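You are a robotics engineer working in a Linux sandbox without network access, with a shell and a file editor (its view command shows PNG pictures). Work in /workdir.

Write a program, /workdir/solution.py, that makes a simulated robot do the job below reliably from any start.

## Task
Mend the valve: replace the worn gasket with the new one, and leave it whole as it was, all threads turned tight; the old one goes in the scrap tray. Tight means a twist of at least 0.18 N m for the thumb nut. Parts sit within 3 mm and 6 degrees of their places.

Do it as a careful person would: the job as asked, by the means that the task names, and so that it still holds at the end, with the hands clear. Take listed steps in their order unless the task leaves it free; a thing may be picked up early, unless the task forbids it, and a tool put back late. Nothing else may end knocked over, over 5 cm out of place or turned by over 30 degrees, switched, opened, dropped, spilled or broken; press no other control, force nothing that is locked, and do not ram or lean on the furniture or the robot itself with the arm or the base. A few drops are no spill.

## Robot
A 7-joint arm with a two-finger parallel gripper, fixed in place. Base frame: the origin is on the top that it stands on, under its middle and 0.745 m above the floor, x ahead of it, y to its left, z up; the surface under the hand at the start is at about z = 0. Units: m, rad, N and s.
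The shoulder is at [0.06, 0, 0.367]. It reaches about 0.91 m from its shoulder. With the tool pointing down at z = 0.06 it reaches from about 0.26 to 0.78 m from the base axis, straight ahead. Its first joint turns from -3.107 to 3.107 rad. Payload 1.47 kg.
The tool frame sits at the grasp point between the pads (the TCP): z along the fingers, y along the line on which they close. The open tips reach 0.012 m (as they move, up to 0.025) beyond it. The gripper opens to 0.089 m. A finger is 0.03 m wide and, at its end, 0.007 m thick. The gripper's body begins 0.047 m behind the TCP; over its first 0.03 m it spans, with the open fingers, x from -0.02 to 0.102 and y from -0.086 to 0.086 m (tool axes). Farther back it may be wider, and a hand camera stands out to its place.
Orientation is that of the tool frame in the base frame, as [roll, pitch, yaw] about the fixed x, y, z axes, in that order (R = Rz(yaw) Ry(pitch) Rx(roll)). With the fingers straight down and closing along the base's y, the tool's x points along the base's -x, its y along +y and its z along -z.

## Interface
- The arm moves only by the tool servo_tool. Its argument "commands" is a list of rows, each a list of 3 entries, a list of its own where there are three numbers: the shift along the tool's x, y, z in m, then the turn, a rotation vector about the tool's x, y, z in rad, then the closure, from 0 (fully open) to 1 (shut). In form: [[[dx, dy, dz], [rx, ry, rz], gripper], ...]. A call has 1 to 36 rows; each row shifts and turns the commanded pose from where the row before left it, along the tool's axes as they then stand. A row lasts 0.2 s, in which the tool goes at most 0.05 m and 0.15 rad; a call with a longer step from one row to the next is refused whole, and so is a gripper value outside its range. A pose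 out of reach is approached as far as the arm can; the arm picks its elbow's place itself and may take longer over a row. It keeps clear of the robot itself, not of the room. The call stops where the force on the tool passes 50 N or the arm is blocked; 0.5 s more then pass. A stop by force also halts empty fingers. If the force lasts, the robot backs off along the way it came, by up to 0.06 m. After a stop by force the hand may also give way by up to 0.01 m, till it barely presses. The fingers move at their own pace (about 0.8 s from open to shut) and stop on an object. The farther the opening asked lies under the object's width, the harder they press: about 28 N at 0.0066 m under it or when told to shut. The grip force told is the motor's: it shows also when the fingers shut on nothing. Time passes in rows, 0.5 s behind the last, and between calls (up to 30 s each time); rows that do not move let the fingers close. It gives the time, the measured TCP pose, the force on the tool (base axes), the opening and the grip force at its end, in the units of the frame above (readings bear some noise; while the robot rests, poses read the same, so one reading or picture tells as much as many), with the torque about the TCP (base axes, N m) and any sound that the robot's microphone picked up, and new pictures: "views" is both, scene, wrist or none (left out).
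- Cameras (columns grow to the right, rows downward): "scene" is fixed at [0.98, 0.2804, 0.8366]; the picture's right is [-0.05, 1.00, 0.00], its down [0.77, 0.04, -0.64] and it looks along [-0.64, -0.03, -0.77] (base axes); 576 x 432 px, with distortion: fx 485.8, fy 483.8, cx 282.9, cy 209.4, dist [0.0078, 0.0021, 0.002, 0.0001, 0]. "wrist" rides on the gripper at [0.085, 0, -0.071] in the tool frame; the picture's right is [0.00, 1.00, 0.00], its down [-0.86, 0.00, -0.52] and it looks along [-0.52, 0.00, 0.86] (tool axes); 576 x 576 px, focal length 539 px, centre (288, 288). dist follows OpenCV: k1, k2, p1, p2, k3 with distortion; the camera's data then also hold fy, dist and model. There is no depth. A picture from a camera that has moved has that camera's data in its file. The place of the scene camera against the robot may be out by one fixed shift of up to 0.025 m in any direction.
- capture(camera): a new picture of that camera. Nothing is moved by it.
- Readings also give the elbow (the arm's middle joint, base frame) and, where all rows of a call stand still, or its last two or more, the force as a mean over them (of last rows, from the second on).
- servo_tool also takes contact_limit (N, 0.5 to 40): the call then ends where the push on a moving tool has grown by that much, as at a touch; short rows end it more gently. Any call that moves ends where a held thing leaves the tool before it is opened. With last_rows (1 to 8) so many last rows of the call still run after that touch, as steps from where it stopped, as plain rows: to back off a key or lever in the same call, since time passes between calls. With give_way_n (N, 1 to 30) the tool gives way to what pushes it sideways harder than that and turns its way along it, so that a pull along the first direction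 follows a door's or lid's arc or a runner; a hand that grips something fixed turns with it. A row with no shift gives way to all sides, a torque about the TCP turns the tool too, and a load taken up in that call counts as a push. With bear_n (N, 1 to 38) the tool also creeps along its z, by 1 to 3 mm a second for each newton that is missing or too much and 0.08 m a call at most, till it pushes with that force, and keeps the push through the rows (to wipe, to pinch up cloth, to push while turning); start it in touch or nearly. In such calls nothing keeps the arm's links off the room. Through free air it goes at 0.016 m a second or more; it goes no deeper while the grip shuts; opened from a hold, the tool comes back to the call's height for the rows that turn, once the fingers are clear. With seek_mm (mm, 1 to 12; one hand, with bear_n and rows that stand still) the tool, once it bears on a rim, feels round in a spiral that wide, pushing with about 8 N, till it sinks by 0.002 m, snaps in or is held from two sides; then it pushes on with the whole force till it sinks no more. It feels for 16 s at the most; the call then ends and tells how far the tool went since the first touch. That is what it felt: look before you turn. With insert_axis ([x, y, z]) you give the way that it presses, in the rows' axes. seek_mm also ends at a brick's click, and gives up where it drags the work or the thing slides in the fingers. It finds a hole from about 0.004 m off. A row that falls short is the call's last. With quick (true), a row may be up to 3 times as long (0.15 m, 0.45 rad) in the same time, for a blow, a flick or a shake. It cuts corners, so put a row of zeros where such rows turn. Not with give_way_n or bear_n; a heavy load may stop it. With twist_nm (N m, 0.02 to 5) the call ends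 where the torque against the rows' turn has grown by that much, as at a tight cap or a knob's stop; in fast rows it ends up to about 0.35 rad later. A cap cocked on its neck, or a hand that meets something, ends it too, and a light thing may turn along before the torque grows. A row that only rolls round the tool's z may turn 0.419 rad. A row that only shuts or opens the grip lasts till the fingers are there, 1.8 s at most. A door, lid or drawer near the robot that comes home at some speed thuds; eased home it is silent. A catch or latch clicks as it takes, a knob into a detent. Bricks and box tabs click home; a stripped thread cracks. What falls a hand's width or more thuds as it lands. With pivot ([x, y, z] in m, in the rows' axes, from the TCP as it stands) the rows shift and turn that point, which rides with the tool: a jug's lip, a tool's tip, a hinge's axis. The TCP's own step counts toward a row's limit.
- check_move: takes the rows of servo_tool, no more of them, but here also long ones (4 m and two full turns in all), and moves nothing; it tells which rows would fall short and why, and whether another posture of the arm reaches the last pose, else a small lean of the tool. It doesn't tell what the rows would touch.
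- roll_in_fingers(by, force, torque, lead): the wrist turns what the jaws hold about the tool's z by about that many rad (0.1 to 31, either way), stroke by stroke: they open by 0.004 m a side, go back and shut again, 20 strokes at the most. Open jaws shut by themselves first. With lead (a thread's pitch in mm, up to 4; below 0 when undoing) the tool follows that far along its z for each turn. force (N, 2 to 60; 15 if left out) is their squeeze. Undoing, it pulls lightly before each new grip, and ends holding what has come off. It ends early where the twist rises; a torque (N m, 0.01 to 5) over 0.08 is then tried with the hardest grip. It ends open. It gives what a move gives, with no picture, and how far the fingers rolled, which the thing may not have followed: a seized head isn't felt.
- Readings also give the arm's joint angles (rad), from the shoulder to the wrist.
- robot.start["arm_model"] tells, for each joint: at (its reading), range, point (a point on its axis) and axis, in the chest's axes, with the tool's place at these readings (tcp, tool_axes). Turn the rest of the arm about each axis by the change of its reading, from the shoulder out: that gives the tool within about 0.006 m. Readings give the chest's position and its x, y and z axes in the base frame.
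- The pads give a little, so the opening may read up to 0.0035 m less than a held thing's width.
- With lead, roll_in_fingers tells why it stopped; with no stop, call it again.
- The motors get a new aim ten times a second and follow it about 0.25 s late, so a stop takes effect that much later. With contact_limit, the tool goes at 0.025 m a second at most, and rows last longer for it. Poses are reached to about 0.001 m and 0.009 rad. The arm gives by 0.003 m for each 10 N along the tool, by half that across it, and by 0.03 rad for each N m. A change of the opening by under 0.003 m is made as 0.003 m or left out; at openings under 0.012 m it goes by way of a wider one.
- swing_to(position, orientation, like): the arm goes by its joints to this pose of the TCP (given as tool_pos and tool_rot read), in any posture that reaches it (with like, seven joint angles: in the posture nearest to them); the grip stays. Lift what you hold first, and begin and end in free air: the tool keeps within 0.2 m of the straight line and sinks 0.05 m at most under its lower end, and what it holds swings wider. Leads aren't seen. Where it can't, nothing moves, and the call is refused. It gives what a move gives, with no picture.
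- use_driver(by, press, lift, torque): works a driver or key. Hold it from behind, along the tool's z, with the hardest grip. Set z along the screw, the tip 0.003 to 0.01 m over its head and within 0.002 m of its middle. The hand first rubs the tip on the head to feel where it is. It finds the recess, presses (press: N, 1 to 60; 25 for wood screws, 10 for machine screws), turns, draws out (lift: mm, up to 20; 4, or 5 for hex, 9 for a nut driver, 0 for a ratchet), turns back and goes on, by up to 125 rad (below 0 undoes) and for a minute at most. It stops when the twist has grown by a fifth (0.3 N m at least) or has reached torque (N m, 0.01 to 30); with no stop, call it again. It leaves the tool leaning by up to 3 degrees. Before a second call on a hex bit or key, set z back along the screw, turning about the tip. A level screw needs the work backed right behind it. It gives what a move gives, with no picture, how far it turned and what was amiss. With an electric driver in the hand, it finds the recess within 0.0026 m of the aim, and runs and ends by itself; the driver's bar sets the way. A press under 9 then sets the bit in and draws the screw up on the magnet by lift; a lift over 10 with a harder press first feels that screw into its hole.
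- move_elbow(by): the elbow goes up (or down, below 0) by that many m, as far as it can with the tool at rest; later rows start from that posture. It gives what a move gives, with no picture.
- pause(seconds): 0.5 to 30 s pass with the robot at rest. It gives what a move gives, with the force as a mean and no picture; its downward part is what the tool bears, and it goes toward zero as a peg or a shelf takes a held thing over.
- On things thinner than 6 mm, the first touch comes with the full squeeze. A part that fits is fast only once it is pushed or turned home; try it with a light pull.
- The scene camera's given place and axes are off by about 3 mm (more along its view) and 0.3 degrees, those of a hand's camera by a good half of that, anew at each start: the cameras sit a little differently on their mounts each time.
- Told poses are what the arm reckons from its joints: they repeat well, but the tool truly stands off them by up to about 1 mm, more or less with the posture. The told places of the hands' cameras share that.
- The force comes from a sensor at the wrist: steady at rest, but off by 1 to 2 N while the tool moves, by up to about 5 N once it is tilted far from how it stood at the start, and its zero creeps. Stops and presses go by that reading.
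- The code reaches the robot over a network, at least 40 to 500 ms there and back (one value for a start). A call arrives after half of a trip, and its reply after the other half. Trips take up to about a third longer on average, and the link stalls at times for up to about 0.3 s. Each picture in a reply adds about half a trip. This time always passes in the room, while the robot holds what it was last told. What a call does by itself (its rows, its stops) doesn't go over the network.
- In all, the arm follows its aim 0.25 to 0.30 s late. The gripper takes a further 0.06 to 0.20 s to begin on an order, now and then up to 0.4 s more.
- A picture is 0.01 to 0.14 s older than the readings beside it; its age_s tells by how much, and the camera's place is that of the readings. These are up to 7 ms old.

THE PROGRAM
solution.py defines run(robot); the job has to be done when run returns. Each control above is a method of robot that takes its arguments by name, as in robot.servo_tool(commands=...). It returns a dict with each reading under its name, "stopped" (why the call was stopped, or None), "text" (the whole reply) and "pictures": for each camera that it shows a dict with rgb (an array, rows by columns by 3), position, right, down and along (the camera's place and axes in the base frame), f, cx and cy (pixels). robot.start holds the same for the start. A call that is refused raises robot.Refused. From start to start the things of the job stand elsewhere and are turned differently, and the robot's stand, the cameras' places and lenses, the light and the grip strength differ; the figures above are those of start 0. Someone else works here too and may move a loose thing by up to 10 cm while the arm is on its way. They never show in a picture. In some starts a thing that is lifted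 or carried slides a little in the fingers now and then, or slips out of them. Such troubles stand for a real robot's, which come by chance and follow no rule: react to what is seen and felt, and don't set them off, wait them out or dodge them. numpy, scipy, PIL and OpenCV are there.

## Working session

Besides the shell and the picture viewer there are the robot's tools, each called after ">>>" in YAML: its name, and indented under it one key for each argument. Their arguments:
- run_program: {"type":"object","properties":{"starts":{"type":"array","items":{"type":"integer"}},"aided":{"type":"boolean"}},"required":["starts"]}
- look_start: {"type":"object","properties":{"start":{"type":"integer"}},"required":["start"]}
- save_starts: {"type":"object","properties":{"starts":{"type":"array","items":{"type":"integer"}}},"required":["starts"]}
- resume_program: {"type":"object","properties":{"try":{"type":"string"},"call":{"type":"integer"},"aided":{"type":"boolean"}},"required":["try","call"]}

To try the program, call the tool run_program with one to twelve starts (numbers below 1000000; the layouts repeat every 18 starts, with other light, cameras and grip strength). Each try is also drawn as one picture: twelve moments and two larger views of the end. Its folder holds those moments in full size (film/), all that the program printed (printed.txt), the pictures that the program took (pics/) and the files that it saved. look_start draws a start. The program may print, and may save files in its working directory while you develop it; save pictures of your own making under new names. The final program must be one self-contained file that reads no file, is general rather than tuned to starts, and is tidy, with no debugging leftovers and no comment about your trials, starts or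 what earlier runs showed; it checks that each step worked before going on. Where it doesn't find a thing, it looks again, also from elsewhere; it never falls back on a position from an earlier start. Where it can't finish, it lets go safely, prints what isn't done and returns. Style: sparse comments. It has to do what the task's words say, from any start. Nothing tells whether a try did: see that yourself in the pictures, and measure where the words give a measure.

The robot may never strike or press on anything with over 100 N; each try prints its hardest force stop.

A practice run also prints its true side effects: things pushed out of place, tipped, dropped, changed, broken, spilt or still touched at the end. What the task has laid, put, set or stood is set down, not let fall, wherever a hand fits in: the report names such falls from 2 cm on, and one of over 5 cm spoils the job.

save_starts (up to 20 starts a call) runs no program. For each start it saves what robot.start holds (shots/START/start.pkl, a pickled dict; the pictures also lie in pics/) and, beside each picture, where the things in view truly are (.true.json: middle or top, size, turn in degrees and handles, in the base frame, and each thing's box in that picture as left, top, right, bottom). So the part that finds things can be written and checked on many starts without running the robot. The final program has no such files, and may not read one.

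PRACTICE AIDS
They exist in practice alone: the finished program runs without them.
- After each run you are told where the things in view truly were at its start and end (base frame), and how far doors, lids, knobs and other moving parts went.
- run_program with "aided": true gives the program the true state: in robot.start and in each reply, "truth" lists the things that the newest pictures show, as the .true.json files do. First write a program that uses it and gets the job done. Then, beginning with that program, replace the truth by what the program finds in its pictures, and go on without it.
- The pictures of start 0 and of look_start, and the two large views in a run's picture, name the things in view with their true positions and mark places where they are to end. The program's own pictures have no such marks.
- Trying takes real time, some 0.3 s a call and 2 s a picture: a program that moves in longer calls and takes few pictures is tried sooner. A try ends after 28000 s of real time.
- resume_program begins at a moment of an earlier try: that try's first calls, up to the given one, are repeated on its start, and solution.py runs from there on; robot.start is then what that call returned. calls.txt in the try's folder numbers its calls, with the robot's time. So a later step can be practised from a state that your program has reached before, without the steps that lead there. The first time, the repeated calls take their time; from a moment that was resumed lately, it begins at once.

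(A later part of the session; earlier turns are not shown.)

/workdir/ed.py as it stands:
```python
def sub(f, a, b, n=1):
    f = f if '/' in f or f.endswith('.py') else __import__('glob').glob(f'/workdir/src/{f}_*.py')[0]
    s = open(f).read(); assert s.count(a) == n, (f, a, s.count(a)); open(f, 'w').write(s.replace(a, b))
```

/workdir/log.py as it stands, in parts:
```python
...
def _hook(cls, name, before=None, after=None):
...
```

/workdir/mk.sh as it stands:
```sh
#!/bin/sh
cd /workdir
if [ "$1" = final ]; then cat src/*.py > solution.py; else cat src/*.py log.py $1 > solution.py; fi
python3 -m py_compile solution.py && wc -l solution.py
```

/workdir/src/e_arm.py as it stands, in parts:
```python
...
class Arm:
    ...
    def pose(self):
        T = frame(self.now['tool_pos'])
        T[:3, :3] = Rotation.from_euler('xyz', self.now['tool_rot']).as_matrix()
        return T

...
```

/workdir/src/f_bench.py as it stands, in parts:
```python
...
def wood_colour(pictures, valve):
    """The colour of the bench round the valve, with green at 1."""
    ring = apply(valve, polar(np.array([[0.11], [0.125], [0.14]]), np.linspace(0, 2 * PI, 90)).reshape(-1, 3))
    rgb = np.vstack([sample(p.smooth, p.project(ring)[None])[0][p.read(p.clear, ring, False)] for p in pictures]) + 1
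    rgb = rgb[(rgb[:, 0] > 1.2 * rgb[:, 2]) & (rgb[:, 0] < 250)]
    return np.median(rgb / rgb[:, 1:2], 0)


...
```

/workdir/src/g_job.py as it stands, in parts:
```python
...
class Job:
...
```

View /workdir/pics/m.png

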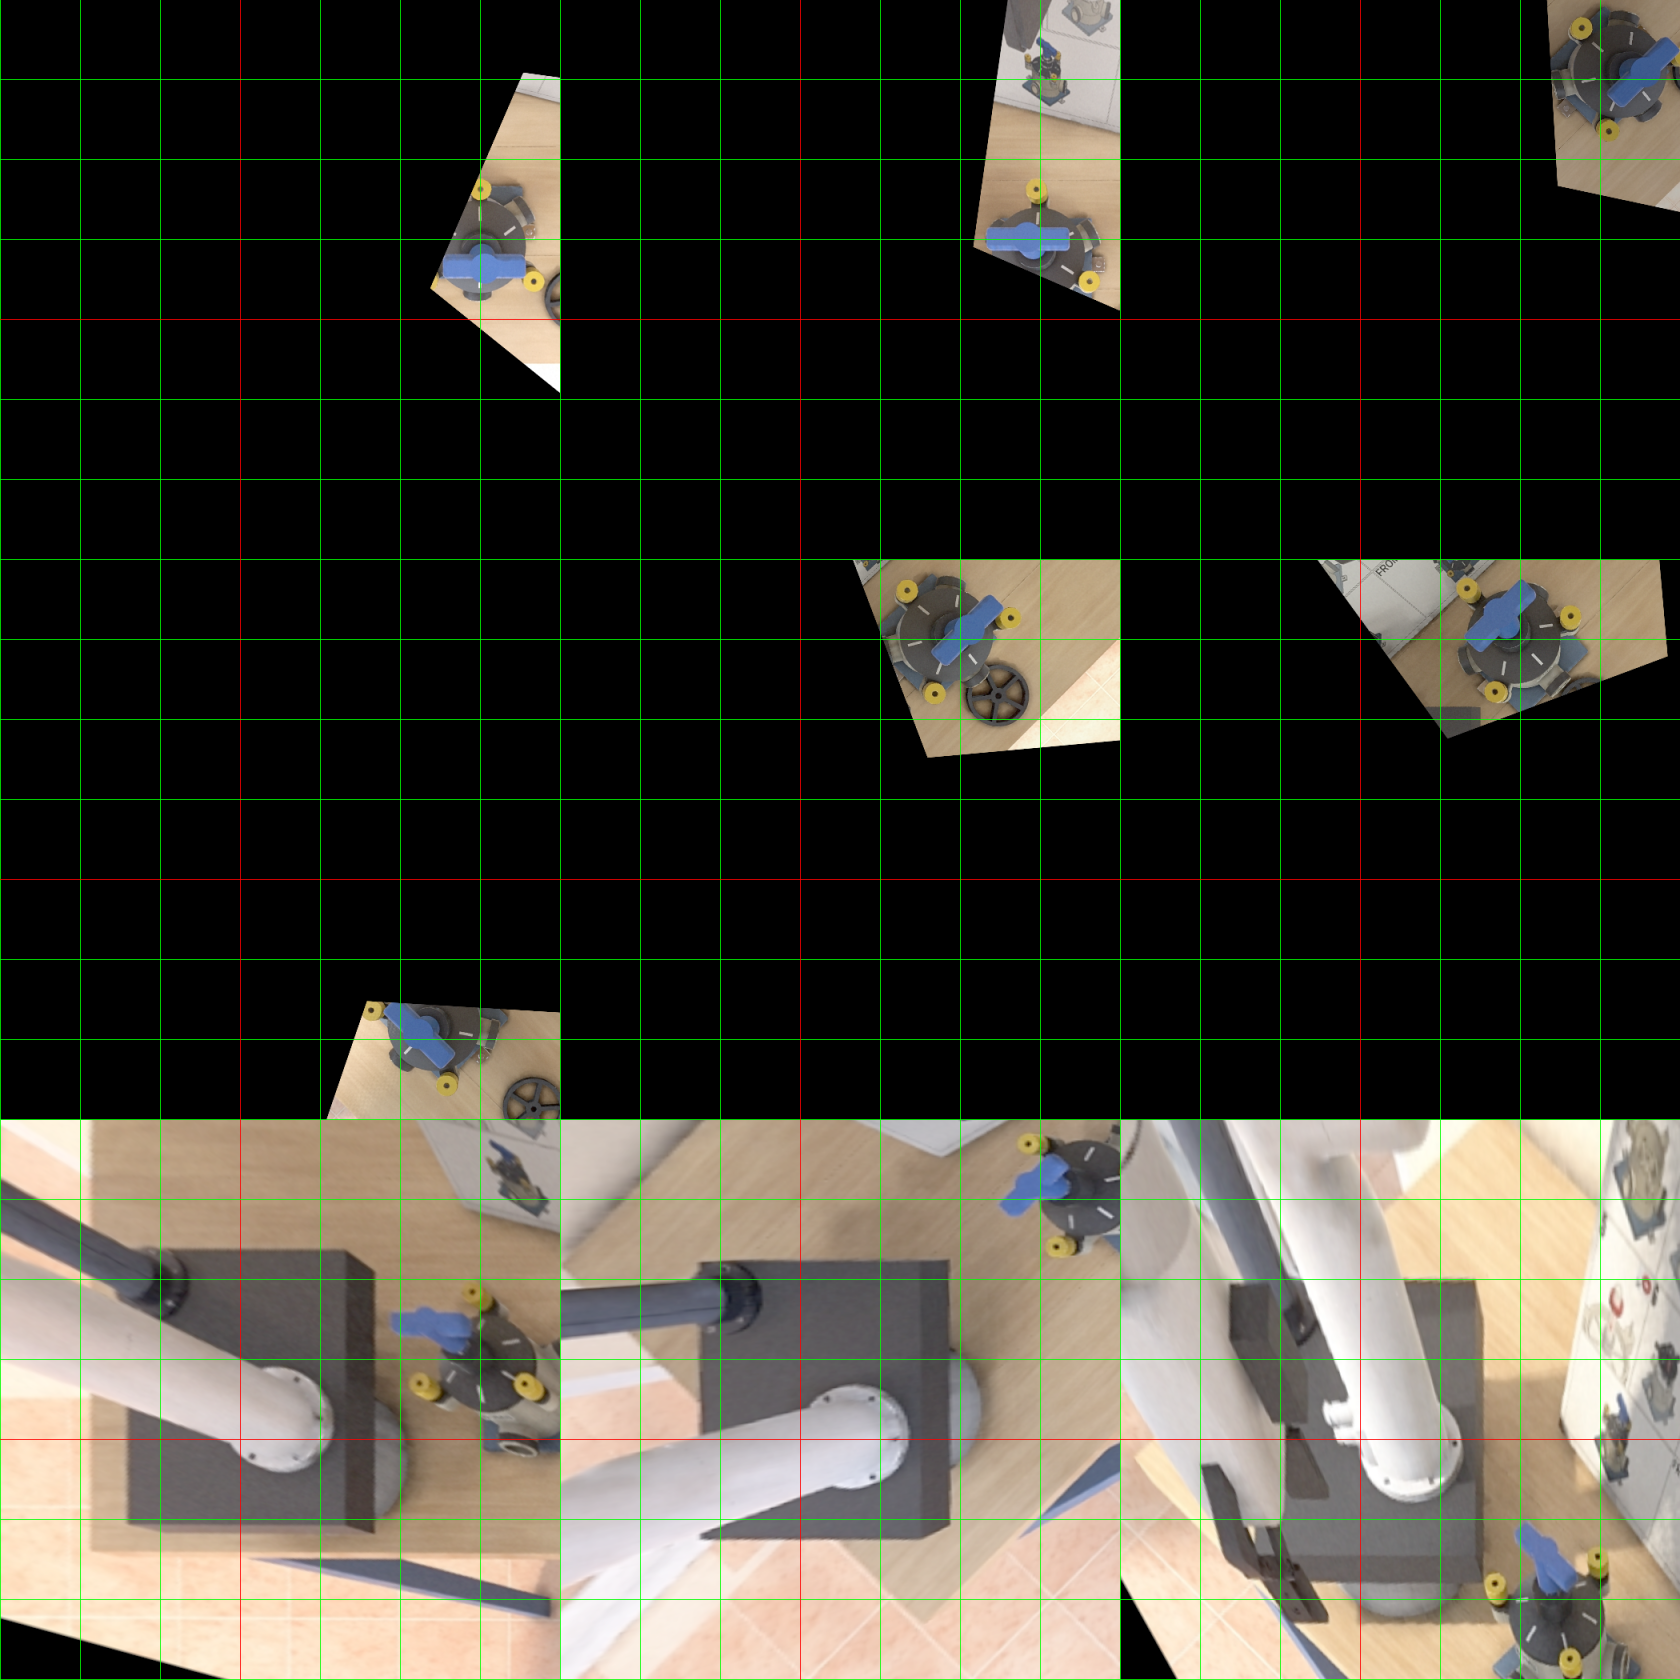

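```bash
cd /workdir
python3 - <<'E'
from ed import sub
sub('f', "def wood_colour(", "STAND = [(np.array([0.1, y, 0.0]), 0.072, 0.105) for y in (-0.075, 0.005, 0.085, 0.165)]\n\n\ndef wood_colour(")
sub('f', "(-0.16, -0.25))])\n\n\nSTAND", "(-0.16, -0.25))])\nSTAND")
sub('g', '''        things = [(p.pose[:3, 3], p.radius, p.pose[2, 3] + p.height)
                  for p in self.parts if p.pose is not None and p not in without]''', '''        things = STAND + [(p.pose[:3, 3], p.radius, p.pose[2, 3] + p.height)
                          for p in self.parts if p.pose is not None and p not in without]''')
E
cat > t3.py <<'E'


_hook(Job, 'survey', after=lambda s, r: __import__('pickle').dump(dict(valve=s.valve, tray=s.tray, new=s.new.pose, lens=s.arm.lens, balance=s.arm.balance), open('survey.pkl', 'wb')))
Job.steps = lambda self: [('look', self.survey)]
E
./mk.sh t3.py
```

```text
1223 solution.py
```

>>> run_program:
  starts: [0,1,2,3,4,5,6,7,8,9,10,11]
  aided: true

```text
start 0: the program ran to its end; ended at 54 s after 22 calls; force stops 0; side effects: none; picture: runs/025_start0/film.png
truly, at the start (base frame, m): new gasket middle [0.493, 0.31, 0.005], turned -9.0 degrees; valve rotor middle [0.329, 0.308, 0.106], turned 45.0 degrees; valve lid middle [0.319, 0.317, 0.1], turned 45.0 degrees; thumb nut middle [0.275, 0.361, 0.095], turned 45.0 degrees; thumb nut middle [0.309, 0.234, 0.096], turned 45.0 degrees; thumb nut middle [0.402, 0.327, 0.096], turned 45.0 degrees; valve handle middle [0.329, 0.308, 0.145], turned 45.0 degrees; valve scrap top [0.626, 0.421, 0.004], turned -52.0 degrees; leaflet middle [0.194, 0.542, 0.133], turned 30.0 degrees
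truly, at the end (base frame, m): new gasket middle [0.493, 0.31, 0.005], turned -9.0 degrees; valve lid middle [0.319, 0.317, 0.1], turned 45.0 degrees; thumb nut middle [0.309, 0.234, 0.096], turned 45.0 degrees; thumb nut middle [0.402, 0.327, 0.096], turned 45.0 degrees; valve handle middle [0.329, 0.308, 0.145], turned 45.0 degrees; valve scrap top [0.626, 0.421, 0.004], turned -52.0 degrees; scrap tray middle [0.626, 0.421, 0.011], turned -52.0 degrees
 17   40.9     at [0.71 0.57 0.35 0.   0.41] [ 0.81  0.08 -0.09  2.05  0.02  0.61 -0.02]
 20   43.5     at [0.64 0.65 0.34 0.   0.66] [ 0.74  0.25 -0.1   1.99  0.08  0.25 -0.06]
 21   43.5 valve [329.0, 308.8, -0.0] [0.0, -0.0, 44.7] lens [-0.  -0.1 -0.2] [-0.4 -0.4 -0.4] tray [628.0, 424.9, 0.0] [0.0, -0.0, 36.0] new [493.6, 311.2, -0.1] [0.0, -0.0, -9.4] park [[-0.14, -0.11], [-0.12, 0.13], [0.27, 0.02], [-0.21, 0.18], [-0.31, 0.3], [0.18, 0.02]]
 22   53.8 END cpu 15

start 1: the program ran to its end; ended at 59 s after 22 calls; force stops 0; side effects: none; picture: runs/025_start1/film.png
truly, at the start (base frame, m): new gasket middle [0.381, 0.471, 0.005], turned -51.0 degrees; valve lid middle [0.213, 0.353, 0.1], turned 45.0 degrees; thumb nut middle [0.169, 0.397, 0.095], turned 45.0 degrees; thumb nut middle [0.203, 0.269, 0.096], turned 45.0 degrees; thumb nut middle [0.296, 0.363, 0.096], turned 45.0 degrees; valve handle middle [0.223, 0.343, 0.145], turned 45.0 degrees; valve scrap top [0.435, 0.647, 0.004], turned 45.0 degrees
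truly, at the end (base frame, m): new gasket middle [0.381, 0.471, 0.005], turned -51.0 degrees; valve lid middle [0.213, 0.353, 0.1], turned 45.0 degrees; thumb nut middle [0.169, 0.397, 0.095], turned 45.0 degrees; thumb nut middle [0.203, 0.269, 0.096], turned 45.0 degrees; thumb nut middle [0.296, 0.363, 0.096], turned 45.0 degrees; valve handle middle [0.223, 0.343, 0.145], turned 45.0 degrees; valve scrap top [0.435, 0.647, 0.004], turned 45.0 degrees; scrap tray middle [0.435, 0.647, 0.011], turned 45.0 degrees
 17   44.5     at [1.06 0.58 0.35 0.   0.43] [ 0.75  0.09  0.32  2.03 -0.04  0.59  0.03]
 20   47.9     at [1.03 0.67 0.33 0.   0.73] [ 0.82  0.33  0.2   1.95 -0.26  0.14  0.2 ]
 21   47.9 valve [222.4, 343.7, 0.0] [0.0, -0.0, 45.0] lens [0.2 0.1 1.8] [ 0.3  0.  -0.1] tray [435.1, 647.9, 0.0] [0.0, -0.0, 48.0] new [381.5, 472.6, -0.1] [0.0, -0.0, 19.9] park [[0.28, -0.12], [-0.16, 0.09], [-0.08, -0.14], [0.18, 0.28], [0.17, 0.13], [0.13, -0.13]]
 22   58.6 END cpu 15

start 2: the program ran to its end; ended at 53 s after 22 calls; force stops 0; side effects: none; picture: runs/025_start2/film.png
truly, at the start (base frame, m): new gasket middle [0.266, 0.534, 0.005], turned 135.0 degrees; valve rotor middle [0.223, 0.343, 0.106], turned 45.0 degrees; valve lid middle [0.213, 0.353, 0.1], turned 45.0 degrees; thumb nut middle [0.169, 0.397, 0.095], turned 45.0 degrees; thumb nut middle [0.203, 0.269, 0.096], turned 45.0 degrees; thumb nut middle [0.296, 0.363, 0.096], turned 45.0 degrees; valve handle middle [0.223, 0.343, 0.145], turned 45.0 degrees; valve scrap top [0.435, 0.647, 0.004], turned 45.0 degrees
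truly, at the end (base frame, m): new gasket middle [0.266, 0.534, 0.005], turned 135.0 degrees; valve rotor middle [0.223, 0.343, 0.106], turned 45.0 degrees; valve lid middle [0.213, 0.353, 0.1], turned 45.0 degrees; thumb nut middle [0.169, 0.397, 0.095], turned 45.0 degrees; thumb nut middle [0.203, 0.269, 0.096], turned 45.0 degrees; thumb nut middle [0.296, 0.363, 0.096], turned 45.0 degrees; valve handle middle [0.223, 0.343, 0.145], turned 45.0 degrees; valve scrap top [0.435, 0.647, 0.004], turned 45.0 degrees; scrap tray middle [0.435, 0.647, 0.011], turned 45.0 degrees
 17   41.2     at [1.06 0.58 0.35 0.   0.42] [ 0.56  0.09  0.51  2.04 -0.08  0.6   0.05]
 20   44.0     at [1.02 0.67 0.33 0.   0.72] [ 0.68  0.33  0.34  1.95 -0.39  0.17  0.3 ]
 21   44.0 valve [222.4, 343.7, -0.0] [0.0, -0.0, 44.8] lens [-1.   0.  -1.7] [-0.3  0.2 -0.1] tray [434.3, 648.3, 0.0] [0.0, -0.0, 42.0] new [265.7, 534.9, -0.3] [0.0, -0.0, 62.2] park [[0.04, 0.17], [0.23, 0.2], [-0.23, 0.14], [0.06, -0.16], [0.2, -0.08], [-0.11, 0.14]]
 22   53.0 END cpu 14

start 3: the program ran to its end; ended at 54 s after 21 calls; force stops 0; side effects: none; picture: runs/025_start3/film.png
truly, at the start (base frame, m): new gasket middle [0.386, 0.32, 0.005], turned -60.0 degrees; valve lid middle [0.213, 0.282, 0.1], turned 45.0 degrees; thumb nut middle [0.169, 0.326, 0.095], turned 45.0 degrees; thumb nut middle [0.203, 0.199, 0.096], turned 45.0 degrees; thumb nut middle [0.296, 0.292, 0.096], turned 45.0 degrees; valve handle middle [0.223, 0.272, 0.145], turned 45.0 degrees; valve scrap top [0.435, 0.576, 0.004], turned 45.0 degrees; leaflet middle [-0.02, 0.464, 0.133], turned 31.0 degrees
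truly, at the end (base frame, m): new gasket middle [0.386, 0.32, 0.005], turned -60.0 degrees; valve lid middle [0.213, 0.282, 0.1], turned 45.0 degrees; thumb nut middle [0.169, 0.326, 0.095], turned 45.0 degrees; thumb nut middle [0.203, 0.199, 0.096], turned 45.0 degrees; thumb nut middle [0.296, 0.292, 0.096], turned 45.0 degrees; valve handle middle [0.223, 0.272, 0.145], turned 45.0 degrees; valve scrap top [0.435, 0.576, 0.004], turned 45.0 degrees; scrap tray middle [0.435, 0.576, 0.011], turned 45.0 degrees
 17   41.8     at [1.   0.54 0.34 0.   0.3 ] [ 0.94  0.03  0.06  2.06 -0.    0.77 -0.  ]
 19   43.6     at [0.98 0.62 0.34 0.   0.56] [ 0.92  0.17  0.06  2.02 -0.02  0.39  0.01]
 20   43.6 valve [224.0, 272.3, -0.0] [0.0, -0.0, 45.1] lens [1.8 1.5 0.7] [0.1 1.8 0.1] tray [433.3, 577.2, 0.0] [0.0, -0.0, 42.0] new [386.4, 320.2, -0.2] [0.0, -0.0, 12.0] park [[0.04, -0.17], [0.25, -0.05], [0.23, -0.16], [0.23, 0.16], [0.37, -0.14], [0.18, 0.05]]
 21   54.4 END cpu 16

start 4: the program ran to its end; ended at 54 s after 22 calls; force stops 0; side effects: none; picture: runs/025_start4/film.png
truly, at the start (base frame, m): new gasket middle [0.459, 0.361, 0.005], turned 85.0 degrees; valve lid middle [0.248, 0.317, 0.1], turned 45.0 degrees; thumb nut middle [0.204, 0.361, 0.095], turned 45.0 degrees; thumb nut middle [0.238, 0.234, 0.096], turned 45.0 degrees; thumb nut middle [0.332, 0.327, 0.096], turned 45.0 degrees; valve handle middle [0.258, 0.308, 0.145], turned 45.0 degrees; valve scrap top [0.47, 0.612, 0.004], turned 45.0 degrees
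truly, at the end (base frame, m): new gasket middle [0.459, 0.361, 0.005], turned 85.0 degrees; valve lid middle [0.248, 0.317, 0.1], turned 45.0 degrees; thumb nut middle [0.204, 0.361, 0.095], turned 45.0 degrees; thumb nut middle [0.238, 0.234, 0.096], turned 45.0 degrees; thumb nut middle [0.332, 0.327, 0.096], turned 45.0 degrees; valve handle middle [0.258, 0.308, 0.145], turned 45.0 degrees; valve scrap top [0.47, 0.612, 0.004], turned 45.0 degrees; scrap tray middle [0.47, 0.612, 0.011], turned 45.0 degrees; leaflet middle [0.109, 0.6, 0.133], turned 48.0 degrees
 17   40.7     at [1.01 0.57 0.35 0.   0.38] [ 0.48  0.07  0.54  2.05 -0.06  0.66  0.04]
 20   43.3     at [1.01 0.65 0.34 0.   0.66] [ 0.58  0.27  0.44  1.98 -0.35  0.27  0.26]
 21   43.3 valve [257.4, 306.4, 0.0] [0.0, -0.0, 45.0] lens [ 0.  -1.9  0.2] [1.  0.1 0. ] tray [468.7, 612.2, 0.0] [0.0, -0.0, 42.0] new [458.2, 359.3, -0.1] [0.0, -0.0, 13.0] park [[-0.18, 0.16], [0.24, -0.03], [0.08, -0.16], [-0.27, 0.21], [0.18, 0.09], [0.32, -0.11]]
 22   53.8 END cpu 15

start 5: the program ran to its end; ended at 70 s after 23 calls; force stops 0; side effects: none; picture: runs/025_start5/film.png
truly, at the start (base frame, m): new gasket middle [0.383, -0.334, 0.005], turned 57.0 degrees; valve lid middle [0.247, -0.178, 0.1], turned -45.0 degrees; thumb nut middle [0.291, -0.134, 0.095], turned -45.0 degrees; thumb nut middle [0.164, -0.168, 0.096], turned -45.0 degrees; thumb nut middle [0.257, -0.261, 0.096], turned -45.0 degrees; valve handle middle [0.237, -0.187, 0.145], turned -45.0 degrees; valve scrap top [0.541, -0.399, 0.004], turned -45.0 degrees
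truly, at the end (base frame, m): new gasket middle [0.383, -0.334, 0.005], turned 57.0 degrees; valve lid middle [0.247, -0.178, 0.1], turned -45.0 degrees; thumb nut middle [0.291, -0.134, 0.095], turned -45.0 degrees; thumb nut middle [0.164, -0.168, 0.096], turned -45.0 degrees; thumb nut middle [0.257, -0.261, 0.096], turned -45.0 degrees; valve handle middle [0.237, -0.187, 0.145], turned -45.0 degrees; valve scrap top [0.541, -0.399, 0.004], turned -45.0 degrees; scrap tray middle [0.541, -0.399, 0.011], turned -45.0 degrees
 18   54.7     at [-0.72  0.52  0.34  0.    0.22] [-0.47 -0.   -0.25  2.08 -0.    0.85 -0.  ]
 21   58.4     at [-0.69  0.6   0.35  0.    0.5 ] [-0.46  0.13 -0.23  2.02  0.06  0.49 -0.04]
 22   58.4 valve [238.0, -186.7, -0.0] [0.0, -0.0, -44.9] lens [-0.7  3.4  1.9] [-0.8 -0.4 -0.2] tray [542.6, -396.1, 0.0] [0.0, -0.0, 42.0] new [384.0, -333.2, -0.1] [0.0, -0.0, 57.2] park [[0.15, 0.11], [0.23, 0.09], [0.38, 0.22], [0.3, 0.22], [0.35, -0.13], [0.14, -0.11]]
 23   69.9 END cpu 16

start 6: the program ran to its end; ended at 56 s after 22 calls; force stops 0; side effects: none; picture: runs/025_start6/film.png
truly, at the start (base frame, m): new gasket middle [0.204, 0.383, 0.005], turned 159.0 degrees; valve lid middle [0.284, 0.282, 0.1], turned 45.0 degrees; thumb nut middle [0.24, 0.326, 0.095], turned 45.0 degrees; thumb nut middle [0.274, 0.199, 0.096], turned 45.0 degrees; thumb nut middle [0.367, 0.292, 0.096], turned 45.0 degrees; valve handle middle [0.293, 0.272, 0.145], turned 45.0 degrees; valve scrap top [0.506, 0.576, 0.004], turned 45.0 degrees
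truly, at the end (base frame, m): new gasket middle [0.204, 0.383, 0.005], turned 159.0 degrees; valve lid middle [0.284, 0.282, 0.1], turned 45.0 degrees; thumb nut middle [0.24, 0.326, 0.095], turned 45.0 degrees; thumb nut middle [0.274, 0.199, 0.096], turned 45.0 degrees; thumb nut middle [0.367, 0.292, 0.096], turned 45.0 degrees; valve handle middle [0.293, 0.272, 0.145], turned 45.0 degrees; valve scrap top [0.506, 0.576, 0.004], turned 45.0 degrees; scrap tray middle [0.506, 0.576, 0.011], turned 45.0 degrees
 17   43.5     at [0.9  0.56 0.35 0.   0.37] [ 0.5   0.06  0.4   2.05 -0.04  0.67  0.03]
 20   46.7     at [0.91 0.65 0.34 0.   0.65] [ 0.57  0.26  0.34  1.99 -0.24  0.26  0.18]
 21   46.7 valve [293.9, 272.0, -0.0] [0.0, -0.0, 45.1] lens [ 0.4 -0.1 -2.6] [ 0.4  0.2 -0. ] tray [505.3, 577.5, 0.0] [0.0, -0.0, 48.0] new [203.7, 383.0, -0.1] [0.0, -0.0, 15.1] park [[0.24, 0.2], [0.23, 0.06], [-0.11, -0.14], [0.3, -0.2], [0.2, -0.09], [0.14, 0.11]]
 22   56.1 END cpu 14

start 7: the program ran to its end; ended at 59 s after 22 calls; force stops 0; side effects: none; picture: runs/025_start7/film.png
truly, at the start (base frame, m): new gasket middle [0.383, 0.368, 0.005], turned 11.0 degrees; valve rotor middle [0.223, 0.272, 0.106], turned 45.0 degrees; valve lid middle [0.213, 0.282, 0.1], turned 45.0 degrees; thumb nut middle [0.169, 0.326, 0.095], turned 45.0 degrees; thumb nut middle [0.203, 0.199, 0.096], turned 45.0 degrees; thumb nut middle [0.296, 0.292, 0.096], turned 45.0 degrees; valve handle middle [0.223, 0.272, 0.145], turned 45.0 degrees; valve scrap top [0.435, 0.576, 0.004], turned 45.0 degrees
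truly, at the end (base frame, m): new gasket middle [0.383, 0.368, 0.005], turned 11.0 degrees; valve rotor middle [0.223, 0.272, 0.106], turned 45.0 degrees; valve lid middle [0.213, 0.282, 0.1], turned 45.0 degrees; thumb nut middle [0.169, 0.326, 0.095], turned 45.0 degrees; thumb nut middle [0.203, 0.199, 0.096], turned 45.0 degrees; thumb nut middle [0.296, 0.292, 0.096], turned 45.0 degrees; valve handle middle [0.223, 0.272, 0.145], turned 45.0 degrees; valve scrap top [0.435, 0.576, 0.004], turned 45.0 degrees; scrap tray middle [0.435, 0.576, 0.011], turned 45.0 degrees; leaflet middle [0.055, 0.551, 0.133], turned 64.0 degrees
 17   44.3     at [1.01 0.55 0.34 0.   0.32] [ 1.3   0.04 -0.29  2.05  0.02  0.74 -0.01]
 20   47.5     at [1.   0.64 0.34 0.   0.61] [ 1.31  0.22 -0.32  2.    0.18  0.32 -0.13]
 21   47.5 valve [221.7, 273.1, -0.0] [0.0, -0.0, 44.9] lens [-0.1  0.2 -1.6] [-0.1 -0.2 -0.4] tray [432.8, 577.9, 0.0] [0.0, -0.0, 42.0] new [382.2, 369.0, -0.2] [0.0, -0.0, 11.1] park [[0.11, -0.15], [0.28, 0.21], [0.37, -0.07], [0.31, -0.23], [0.17, 0.11], [0.28, -0.13]]
 22   58.8 END cpu 16

start 8: the program ran to its end; ended at 58 s after 22 calls; force stops 0; side effects: none; picture: runs/025_start8/film.png
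truly, at the start (base frame, m): new gasket middle [0.463, -0.026, 0.005], turned 171.0 degrees; valve lid middle [0.3, 0.099, 0.1], turned 0.0 degrees; thumb nut middle [0.3, 0.161, 0.095], turned 0.0 degrees; thumb nut middle [0.234, 0.047, 0.096], turned 0.0 degrees; thumb nut middle [0.366, 0.047, 0.096], turned 0.0 degrees; valve handle middle [0.3, 0.085, 0.145], turned 0.0 degrees; valve scrap top [0.665, 0.15, 0.004], turned 0.0 degrees; leaflet middle [0.421, 0.4, 0.133], turned -14.0 degrees
truly, at the end (base frame, m): new gasket middle [0.463, -0.026, 0.005], turned 171.0 degrees; valve lid middle [0.3, 0.099, 0.1], turned 0.0 degrees; thumb nut middle [0.3, 0.161, 0.095], turned 0.0 degrees; thumb nut middle [0.234, 0.047, 0.096], turned 0.0 degrees; thumb nut middle [0.366, 0.047, 0.096], turned 0.0 degrees; valve handle middle [0.3, 0.085, 0.145], turned 0.0 degrees; valve scrap top [0.665, 0.15, 0.004], turned 0.0 degrees; scrap tray middle [0.665, 0.15, 0.011], turned 0.0 degrees; leaflet middle [0.421, 0.4, 0.133], turned -14.0 degrees
 17   43.2     at [0.3  0.52 0.34 0.   0.21] [ 0.54 -0.   -0.25  2.08  0.    0.85  0.  ]
 20   46.3     at [0.28 0.6  0.35 0.   0.5 ] [ 0.52  0.13 -0.24  2.03  0.06  0.49 -0.04]
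 21   46.3 valve [298.7, 84.3, -0.0] [0.0, -0.0, -0.1] lens [-3.2  0.8 -0.9] [-0.4 -0.9  0.4] tray [664.9, 149.4, 0.0] [0.0, -0.0, 0.0] new [460.9, -27.0, -0.3] [0.0, -0.0, 27.4] park [[0.29, -0.1], [-0.02, 0.17], [-0.09, 0.19], [0.22, -0.03], [-0.26, 0.31], [0.17, 0.06]]
 22   57.6 END cpu 16

start 9: the program ran to its end; ended at 63 s after 23 calls; force stops 0; side effects: none; picture: runs/025_start9/film.png
truly, at the start (base frame, m): new gasket middle [0.364, -0.388, 0.005], turned 171.0 degrees; valve rotor middle [0.272, -0.152, 0.106], turned -45.0 degrees; valve lid middle [0.282, -0.142, 0.1], turned -45.0 degrees; thumb nut middle [0.326, -0.098, 0.095], turned -45.0 degrees; thumb nut middle [0.199, -0.132, 0.096], turned -45.0 degrees; thumb nut middle [0.292, -0.225, 0.096], turned -45.0 degrees; valve handle middle [0.272, -0.152, 0.145], turned -45.0 degrees; valve scrap top [0.576, -0.364, 0.004], turned -45.0 degrees
truly, at the end (base frame, m): new gasket middle [0.364, -0.388, 0.005], turned 171.0 degrees; valve rotor middle [0.272, -0.152, 0.106], turned -45.0 degrees; valve lid middle [0.282, -0.142, 0.1], turned -45.0 degrees; thumb nut middle [0.326, -0.098, 0.095], turned -45.0 degrees; thumb nut middle [0.199, -0.132, 0.096], turned -45.0 degrees; thumb nut middle [0.292, -0.225, 0.096], turned -45.0 degrees; valve handle middle [0.272, -0.152, 0.145], turned -45.0 degrees; valve scrap top [0.576, -0.364, 0.004], turned -45.0 degrees; scrap tray middle [0.576, -0.364, 0.011], turned -45.0 degrees
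 18   49.2     at [-0.63  0.52  0.34  0.    0.22] [-0.34  0.   -0.3   2.07  0.01  0.85 -0.01]
 21   51.8     at [-0.63  0.6   0.35  0.    0.5 ] [-0.35  0.13 -0.29  2.03  0.08  0.48 -0.06]
 22   51.8 valve [272.4, -153.0, -0.0] [0.0, -0.0, -45.0] lens [ 1.3  0.1 -0.2] [-0.2  1.2 -1.1] tray [576.3, -362.8, 0.0] [0.0, -0.0, 48.0] new [364.3, -390.0, -0.1] [0.0, -0.0, 27.2] park [[0.11, -0.14], [0.17, -0.03], [0.33, 0.22], [0.23, -0.01], [0.17, 0.11], [0.37, -0.11]]
 23   62.8 END cpu 16

start 10: the program ran to its end; ended at 57 s after 22 calls; force stops 0; side effects: none; picture: runs/025_start10/film.png
truly, at the start (base frame, m): new gasket middle [0.493, 0.435, 0.005], turned -135.0 degrees; valve lid middle [0.284, 0.353, 0.1], turned 45.0 degrees; thumb nut middle [0.24, 0.397, 0.095], turned 45.0 degrees; thumb nut middle [0.274, 0.269, 0.096], turned 45.0 degrees; thumb nut middle [0.367, 0.363, 0.096], turned 45.0 degrees; valve handle middle [0.294, 0.343, 0.145], turned 45.0 degrees; valve scrap top [0.506, 0.647, 0.004], turned 45.0 degrees
truly, at the end (base frame, m): new gasket middle [0.493, 0.435, 0.005], turned -135.0 degrees; valve lid middle [0.284, 0.353, 0.1], turned 45.0 degrees; thumb nut middle [0.24, 0.397, 0.095], turned 45.0 degrees; thumb nut middle [0.274, 0.269, 0.096], turned 45.0 degrees; thumb nut middle [0.367, 0.363, 0.096], turned 45.0 degrees; valve handle middle [0.294, 0.343, 0.145], turned 45.0 degrees; valve scrap top [0.506, 0.647, 0.004], turned 45.0 degrees; scrap tray middle [0.506, 0.647, 0.011], turned 45.0 degrees; leaflet middle [0.139, 0.608, 0.133], turned 46.0 degrees
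 17   43.8     at [0.99 0.59 0.35 0.   0.47] [ 0.92  0.11  0.07  2.04 -0.02  0.53  0.01]
 20   47.0     at [1.   0.68 0.33 0.   0.76] [ 0.95  0.35  0.04  1.94 -0.09  0.09  0.07]
 21   47.0 valve [292.4, 341.6, 0.0] [0.0, -0.0, 45.1] lens [-0.6  1.4  1.9] [-0.7 -0.6 -0. ] tray [503.6, 647.1, 0.0] [0.0, -0.0, 42.0] new [491.7, 433.6, -0.2] [0.0, -0.0, 9.4] park [[-0.13, -0.12], [0.11, -0.14], [-0.23, 0.18], [-0.3, 0.21], [0.18, 0.09], [-0.14, 0.11]]
 22   57.2 END cpu 15

start 11: the program ran to its end; ended at 64 s after 23 calls; force stops 0; side effects: none; picture: runs/025_start11/film.png
truly, at the start (base frame, m): new gasket middle [0.699, -0.102, 0.005], turned 40.0 degrees; valve rotor middle [0.5, -0.115, 0.106], turned 0.0 degrees; valve lid middle [0.5, -0.101, 0.1], turned 0.0 degrees; thumb nut middle [0.5, -0.039, 0.095], turned 0.0 degrees; thumb nut middle [0.434, -0.153, 0.096], turned 0.0 degrees; thumb nut middle [0.566, -0.153, 0.096], turned 0.0 degrees; valve handle middle [0.5, -0.115, 0.145], turned 0.0 degrees; valve scrap top [0.865, -0.05, 0.004], turned 0.0 degrees; leaflet middle [0.399, 0.108, 0.133], turned -2.0 degrees
truly, at the end (base frame, m): new gasket middle [0.699, -0.102, 0.005], turned 40.0 degrees; valve rotor middle [0.5, -0.115, 0.106], turned 0.0 degrees; valve lid middle [0.5, -0.101, 0.1], turned 0.0 degrees; thumb nut middle [0.5, -0.039, 0.095], turned 0.0 degrees; thumb nut middle [0.434, -0.153, 0.096], turned 0.0 degrees; thumb nut middle [0.566, -0.153, 0.096], turned 0.0 degrees; valve handle middle [0.5, -0.115, 0.145], turned 0.0 degrees; valve scrap top [0.865, -0.05, 0.004], turned 0.0 degrees; scrap tray middle [0.865, -0.05, 0.011], turned 0.0 degrees; leaflet middle [0.399, 0.108, 0.133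], turned -2.0 degrees
 18   51.3     at [-0.13  0.6   0.35  0.    0.49] [-0.5   0.13  0.38  2.03 -0.09  0.5   0.06]
 21   54.3     at [-0.06  0.68  0.33  0.    0.75] [-0.38  0.35  0.31  1.93 -0.42  0.14  0.32]
 22   54.3 valve [500.3, -116.4, 0.0] [0.0, -0.0, 0.1] lens [-1.8 -0.9  0.8] [ 0.9 -0.8  0.1] tray [866.5, -50.4, 0.0] [0.0, -0.0, 0.0] new [700.9, -103.5, 0.2] [0.0, -0.0, 39.6] park [[0.2, 0.14], [-0.35, -0.14], [-0.08, -0.16], [-0.17, 0.05], [-0.21, -0.08], [0.14, -0.12]]
 23   64.2 END cpu 15
```

>>> run_program:
  starts: [12,13,14,15,16,17]
  aided: true

```text
start 12: the program ran to its end; ended at 52 s after 22 calls; force stops 0; side effects: none; picture: runs/026_start12/film.png
truly, at the start (base frame, m): new gasket middle [0.362, 0.405, 0.005], turned 87.0 degrees; valve rotor middle [0.223, 0.343, 0.106], turned 45.0 degrees; valve lid middle [0.213, 0.353, 0.1], turned 45.0 degrees; thumb nut middle [0.169, 0.397, 0.095], turned 45.0 degrees; thumb nut middle [0.203, 0.27, 0.096], turned 45.0 degrees; thumb nut middle [0.296, 0.363, 0.096], turned 45.0 degrees; valve handle middle [0.223, 0.343, 0.145], turned 45.0 degrees; valve scrap top [0.435, 0.647, 0.004], turned 45.0 degrees
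truly, at the end (base frame, m): new gasket middle [0.362, 0.405, 0.005], turned 87.0 degrees; valve rotor middle [0.223, 0.343, 0.106], turned 45.0 degrees; valve lid middle [0.213, 0.353, 0.1], turned 45.0 degrees; thumb nut middle [0.169, 0.397, 0.095], turned 45.0 degrees; thumb nut middle [0.203, 0.27, 0.096], turned 45.0 degrees; thumb nut middle [0.296, 0.363, 0.096], turned 45.0 degrees; valve handle middle [0.223, 0.343, 0.145], turned 45.0 degrees; valve scrap top [0.435, 0.647, 0.004], turned 45.0 degrees; scrap tray middle [0.435, 0.647, 0.011], turned 45.0 degrees
 17   41.1     at [1.06 0.57 0.35 0.   0.4 ] [ 0.53  0.09  0.55  2.04 -0.07  0.63  0.05]
 20   43.7     at [1.03 0.66 0.34 0.   0.68] [ 0.61  0.29  0.42  1.97 -0.35  0.23  0.26]
 21   43.7 valve [224.2, 342.8, 0.1] [0.0, -0.0, 44.9] lens [ 0.6 -0.7  2.2] [ 0.9 -0.1 -0.1] tray [437.0, 646.4, 0.0] [0.0, -0.0, 42.0] new [364.4, 403.5, -0.0] [0.0, -0.0, 15.1] park [[0.08, -0.16], [-0.16, 0.09], [0.23, 0.17], [-0.08, -0.14], [0.28, -0.13], [0.19, 0.06]]
 22   52.4 END cpu 13

start 13: the program ran to its end; ended at 102 s after 54 calls; force stops 0; side effects: none; picture: runs/026_start13/film.png
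truly, at the start (base frame, m): new gasket middle [0.419, 0.452, 0.005], turned 143.0 degrees; valve rotor middle [0.258, 0.378, 0.106], turned 45.0 degrees; valve lid middle [0.248, 0.388, 0.1], turned 45.0 degrees; thumb nut middle [0.204, 0.432, 0.095], turned 45.0 degrees; thumb nut middle [0.238, 0.305, 0.096], turned 45.0 degrees; thumb nut middle [0.332, 0.398, 0.096], turned 45.0 degrees; valve handle middle [0.258, 0.378, 0.145], turned 45.0 degrees; valve scrap top [0.47, 0.682, 0.004], turned 45.0 degrees
truly, at the end (base frame, m): new gasket middle [0.419, 0.452, 0.005], turned 143.0 degrees; valve rotor middle [0.258, 0.378, 0.106], turned 45.0 degrees; valve lid middle [0.248, 0.388, 0.1], turned 45.0 degrees; thumb nut middle [0.204, 0.432, 0.095], turned 45.0 degrees; thumb nut middle [0.238, 0.305, 0.096], turned 45.0 degrees; thumb nut middle [0.332, 0.398, 0.096], turned 45.0 degrees; valve handle middle [0.258, 0.378, 0.145], turned 45.0 degrees; valve scrap top [0.47, 0.682, 0.004], turned 45.0 degrees; scrap tray middle [0.47, 0.682, 0.011], turned 45.0 degrees; leaflet middle [0.059, 0.596, 0.133], turned 45.0 degrees
  3    8.6     at [0.   0.5  0.33 0.   0.15] [ 0.2  -0.02 -0.2   2.09 -0.    0.92 -0.  ]
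  6   11.6     at [0.   0.59 0.35 0.   0.46] [ 0.19  0.11 -0.19  2.04  0.03  0.54 -0.02]
  8   14.1     at [0.33 0.56 0.35 0.   0.35] [ 0.35  0.05 -0.02  2.05 -0.    0.69  0.  ]
 11   17.2     at [0.52 0.47 0.32 0.   0.07] [ 0.44 -0.04  0.09  2.12  0.    0.99  0.  ]
 14   21.4     at [0.   0.35 0.32 0.   0.  ] [ 0.21 -0.42 -0.19  2.46 -0.08  1.09  0.07]
 17   25.5     at [-0.52  0.47  0.32  0.    0.07] [-0.04 -0.05 -0.47  2.12 -0.03  1.    0.03]
 20   28.7     at [-0.33  0.56  0.35  0.    0.35] [ 0.03  0.05 -0.37  2.05  0.03  0.69 -0.02]
 23   32.6     at [0.   0.68 0.33 0.   0.74] [ 0.14  0.33 -0.14  1.96  0.17  0.12 -0.13]
 26   36.4     at [0.31 0.66 0.34 0.   0.68] [ 0.37  0.27 -0.06  1.98  0.06  0.21 -0.04]
 29   40.0     at [0.61 0.61 0.35 0.   0.51] [ 0.55  0.13  0.07  2.03 -0.02  0.47  0.01]
 32   43.5     at [0.91 0.53 0.34 0.   0.25] [ 0.68  0.01  0.23  2.07 -0.01  0.82  0.  ]
 49   89.2     at [1.05 0.6  0.35 0.   0.48] [ 0.64  0.13  0.42  2.03 -0.09  0.52  0.06]
 52   92.2     at [1.03 0.68 0.33 0.   0.76] [ 0.76  0.36  0.25  1.94 -0.38  0.1   0.29]
 53   92.2 valve [259.0, 378.3, 0.0] [0.0, -0.0, 45.2] lens [-1.4 -0.   0.6] [-0.3  0.1  0.1] tray [470.7, 684.3, 0.0] [0.0, -0.0, 48.0] new [420.5, 453.8, 0.1] [0.0, -0.0, 71.1] park [[0.27, -0.13], [0.09, -0.15], [-0.12, -0.13], [-0.27, 0.14], [0.18, 0.09], [-0.16, 0.09]]
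 54  101.5 END cpu 14

start 14: the program ran to its end; ended at 51 s after 21 calls; force stops 0; side effects: none; picture: runs/026_start14/film.png
truly, at the start (base frame, m): new gasket middle [0.35, 0.426, 0.005], turned 151.0 degrees; valve lid middle [0.213, 0.282, 0.1], turned 45.0 degrees; thumb nut middle [0.169, 0.326, 0.095], turned 45.0 degrees; thumb nut middle [0.203, 0.199, 0.096], turned 45.0 degrees; thumb nut middle [0.296, 0.292, 0.096], turned 45.0 degrees; valve handle middle [0.223, 0.272, 0.145], turned 45.0 degrees; valve scrap top [0.435, 0.576, 0.004], turned 45.0 degrees; leaflet middle [0.026, 0.416, 0.133], turned 36.0 degrees
truly, at the end (base frame, m): new gasket middle [0.35, 0.426, 0.005], turned 151.0 degrees; valve lid middle [0.213, 0.282, 0.1], turned 45.0 degrees; thumb nut middle [0.169, 0.326, 0.095], turned 45.0 degrees; thumb nut middle [0.203, 0.199, 0.096], turned 45.0 degrees; thumb nut middle [0.296, 0.292, 0.096], turned 45.0 degrees; valve handle middle [0.223, 0.272, 0.145], turned 45.0 degrees; valve scrap top [0.435, 0.576, 0.004], turned 45.0 degrees; scrap tray middle [0.435, 0.576, 0.011], turned 45.0 degrees
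 17   39.7     at [1.01 0.54 0.34 0.   0.3 ] [ 0.82  0.03  0.2   2.06 -0.01  0.76  0.01]
 19   41.2     at [1.   0.63 0.34 0.   0.58] [ 0.82  0.18  0.19  2.01 -0.08  0.37  0.06]
 20   41.2 valve [223.6, 270.9, 0.0] [0.0, -0.0, 44.9] lens [ 0.6 -3.1 -0.7] [ 1.   0.8 -0.5] tray [435.8, 575.6, 0.0] [0.0, -0.0, 42.0] new [351.1, 423.8, -0.3] [0.0, -0.0, 6.7] park [[0.22, 0.12], [0.29, 0.22], [0.37, -0.06], [0.14, -0.06], [0.26, -0.12], [0.1, -0.14]]
 21   50.9 END cpu 14

start 15: the program ran to its end; ended at 65 s after 23 calls; force stops 0; side effects: none; picture: runs/026_start15/film.png
truly, at the start (base frame, m): new gasket middle [0.687, -0.006, 0.005], turned -159.0 degrees; valve lid middle [0.5, 0.099, 0.1], turned 0.0 degrees; thumb nut middle [0.5, 0.161, 0.095], turned 0.0 degrees; thumb nut middle [0.434, 0.047, 0.096], turned 0.0 degrees; thumb nut middle [0.566, 0.047, 0.096], turned 0.0 degrees; valve handle middle [0.5, 0.085, 0.145], turned 0.0 degrees; valve scrap top [0.865, 0.15, 0.004], turned 0.0 degrees
truly, at the end (base frame, m): new gasket middle [0.687, -0.006, 0.005], turned -159.0 degrees; valve lid middle [0.5, 0.099, 0.1], turned 0.0 degrees; thumb nut middle [0.5, 0.161, 0.095], turned 0.0 degrees; thumb nut middle [0.434, 0.047, 0.096], turned 0.0 degrees; thumb nut middle [0.566, 0.047, 0.096], turned 0.0 degrees; valve handle middle [0.5, 0.085, 0.145], turned 0.0 degrees; valve scrap top [0.865, 0.15, 0.004], turned 0.0 degrees; scrap tray middle [0.865, 0.15, 0.011], turned 0.0 degrees; leaflet middle [0.632, 0.429, 0.133], turned 6.0 degrees
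 18   52.3     at [0.18 0.61 0.35 0.   0.51] [ 0.14  0.13  0.04  2.03 -0.01  0.46  0.  ]
 21   55.2     at [0.17 0.69 0.33 0.   0.79] [ 0.2   0.39 -0.03  1.92  0.04  0.04 -0.02]
 22   55.2 valve [500.5, 85.0, -0.0] [0.0, -0.0, 0.1] lens [-0.3 -0.  -0.2] [-0.4  0.   0.1] tray [867.1, 152.6, 0.0] [0.0, -0.0, 0.0] new [687.7, -5.2, -0.1] [0.0, -0.0, -14.8] park [[-0.14, -0.11], [0.22, 0.02], [-0.18, -0.01], [0.1, -0.16], [-0.18, 0.14], [0.15, 0.1]]
 23   65.3 END cpu 14

start 16: the program ran to its end; ended at 53 s after 21 calls; force stops 0; side effects: none; picture: runs/026_start16/film.png
truly, at the start (base frame, m): new gasket middle [0.377, 0.343, 0.005], turned -36.0 degrees; valve rotor middle [0.187, 0.308, 0.106], turned 45.0 degrees; valve lid middle [0.178, 0.317, 0.1], turned 45.0 degrees; thumb nut middle [0.134, 0.361, 0.095], turned 45.0 degrees; thumb nut middle [0.168, 0.234, 0.096], turned 45.0 degrees; thumb nut middle [0.261, 0.327, 0.096], turned 45.0 degrees; valve handle middle [0.187, 0.308, 0.145], turned 45.0 degrees; valve scrap top [0.4, 0.612, 0.004], turned 45.0 degrees
truly, at the end (base frame, m): new gasket middle [0.377, 0.343, 0.005], turned -36.0 degrees; valve rotor middle [0.187, 0.308, 0.106], turned 45.0 degrees; valve lid middle [0.178, 0.317, 0.1], turned 45.0 degrees; thumb nut middle [0.134, 0.361, 0.095], turned 45.0 degrees; thumb nut middle [0.168, 0.234, 0.096], turned 45.0 degrees; thumb nut middle [0.261, 0.327, 0.096], turned 45.0 degrees; valve handle middle [0.187, 0.308, 0.145], turned 45.0 degrees; valve scrap top [0.4, 0.612, 0.004], turned 45.0 degrees; scrap tray middle [0.4, 0.612, 0.011], turned 45.0 degrees
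 17   41.5     at [1.12 0.55 0.34 0.   0.32] [ 1.72  0.05 -0.61  2.05  0.04  0.73 -0.02]
 19   43.0     at [1.1  0.63 0.34 0.   0.6 ] [ 1.7   0.24 -0.62  2.    0.33  0.36 -0.23]
 20   43.0 valve [187.7, 306.9, -0.0] [0.0, -0.0, 44.9] lens [ 1.   1.4 -0.1] [-0.1  0.  -0.2] tray [398.8, 612.4, 0.0] [0.0, -0.0, 42.0] new [378.1, 342.2, -0.2] [0.0, -0.0, 35.5] park [[0.06, -0.16], [0.23, 0.11], [0.23, -0.06], [0.25, 0.19], [0.35, -0.12], [0.19, 0.02]]
 21   52.5 END cpu 14

start 17: the program ran to its end; ended at 51 s after 22 calls; force stops 0; side effects: none; picture: runs/026_start17/film.png
truly, at the start (base frame, m): new gasket middle [0.294, 0.215, 0.005], turned -46.0 degrees; valve rotor middle [0.187, 0.308, 0.106], turned 45.0 degrees; valve lid middle [0.178, 0.317, 0.1], turned 45.0 degrees; thumb nut middle [0.134, 0.361, 0.095], turned 45.0 degrees; thumb nut middle [0.168, 0.234, 0.096], turned 45.0 degrees; thumb nut middle [0.261, 0.327, 0.096], turned 45.0 degrees; valve handle middle [0.187, 0.308, 0.145], turned 45.0 degrees; valve scrap top [0.4, 0.612, 0.004], turned 45.0 degrees
truly, at the end (base frame, m): new gasket middle [0.294, 0.215, 0.005], turned -46.0 degrees; valve rotor middle [0.187, 0.308, 0.106], turned 45.0 degrees; valve lid middle [0.178, 0.317, 0.1], turned 45.0 degrees; thumb nut middle [0.134, 0.361, 0.095], turned 45.0 degrees; thumb nut middle [0.168, 0.234, 0.096], turned 45.0 degrees; thumb nut middle [0.261, 0.327, 0.096], turned 45.0 degrees; valve handle middle [0.187, 0.308, 0.145], turned 45.0 degrees; valve scrap top [0.4, 0.612, 0.004], turned 45.0 degrees; scrap tray middle [0.4, 0.612, 0.011], turned 45.0 degrees
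 17   40.5     at [1.1  0.55 0.35 0.   0.34] [ 1.27  0.04 -0.18  2.05  0.02  0.7  -0.02]
 20   43.1     at [1.06 0.64 0.34 0.   0.63] [ 1.28  0.23 -0.22  2.    0.13  0.29 -0.1 ]
 21   43.1 valve [187.4, 308.2, 0.0] [0.0, -0.0, 45.1] lens [1.4 0.8 1.1] [-0.5  0.2 -0.2] tray [397.7, 613.1, 0.0] [0.0, -0.0, 48.0] new [294.1, 215.4, -0.0] [0.0, -0.0, 26.6] park [[0.19, 0.08], [0.23, 0.18], [0.25, 0.25], [0.29, 0.19], [0.2, -0.09], [0.37, -0.11]]
 22   51.4 END cpu 13
```

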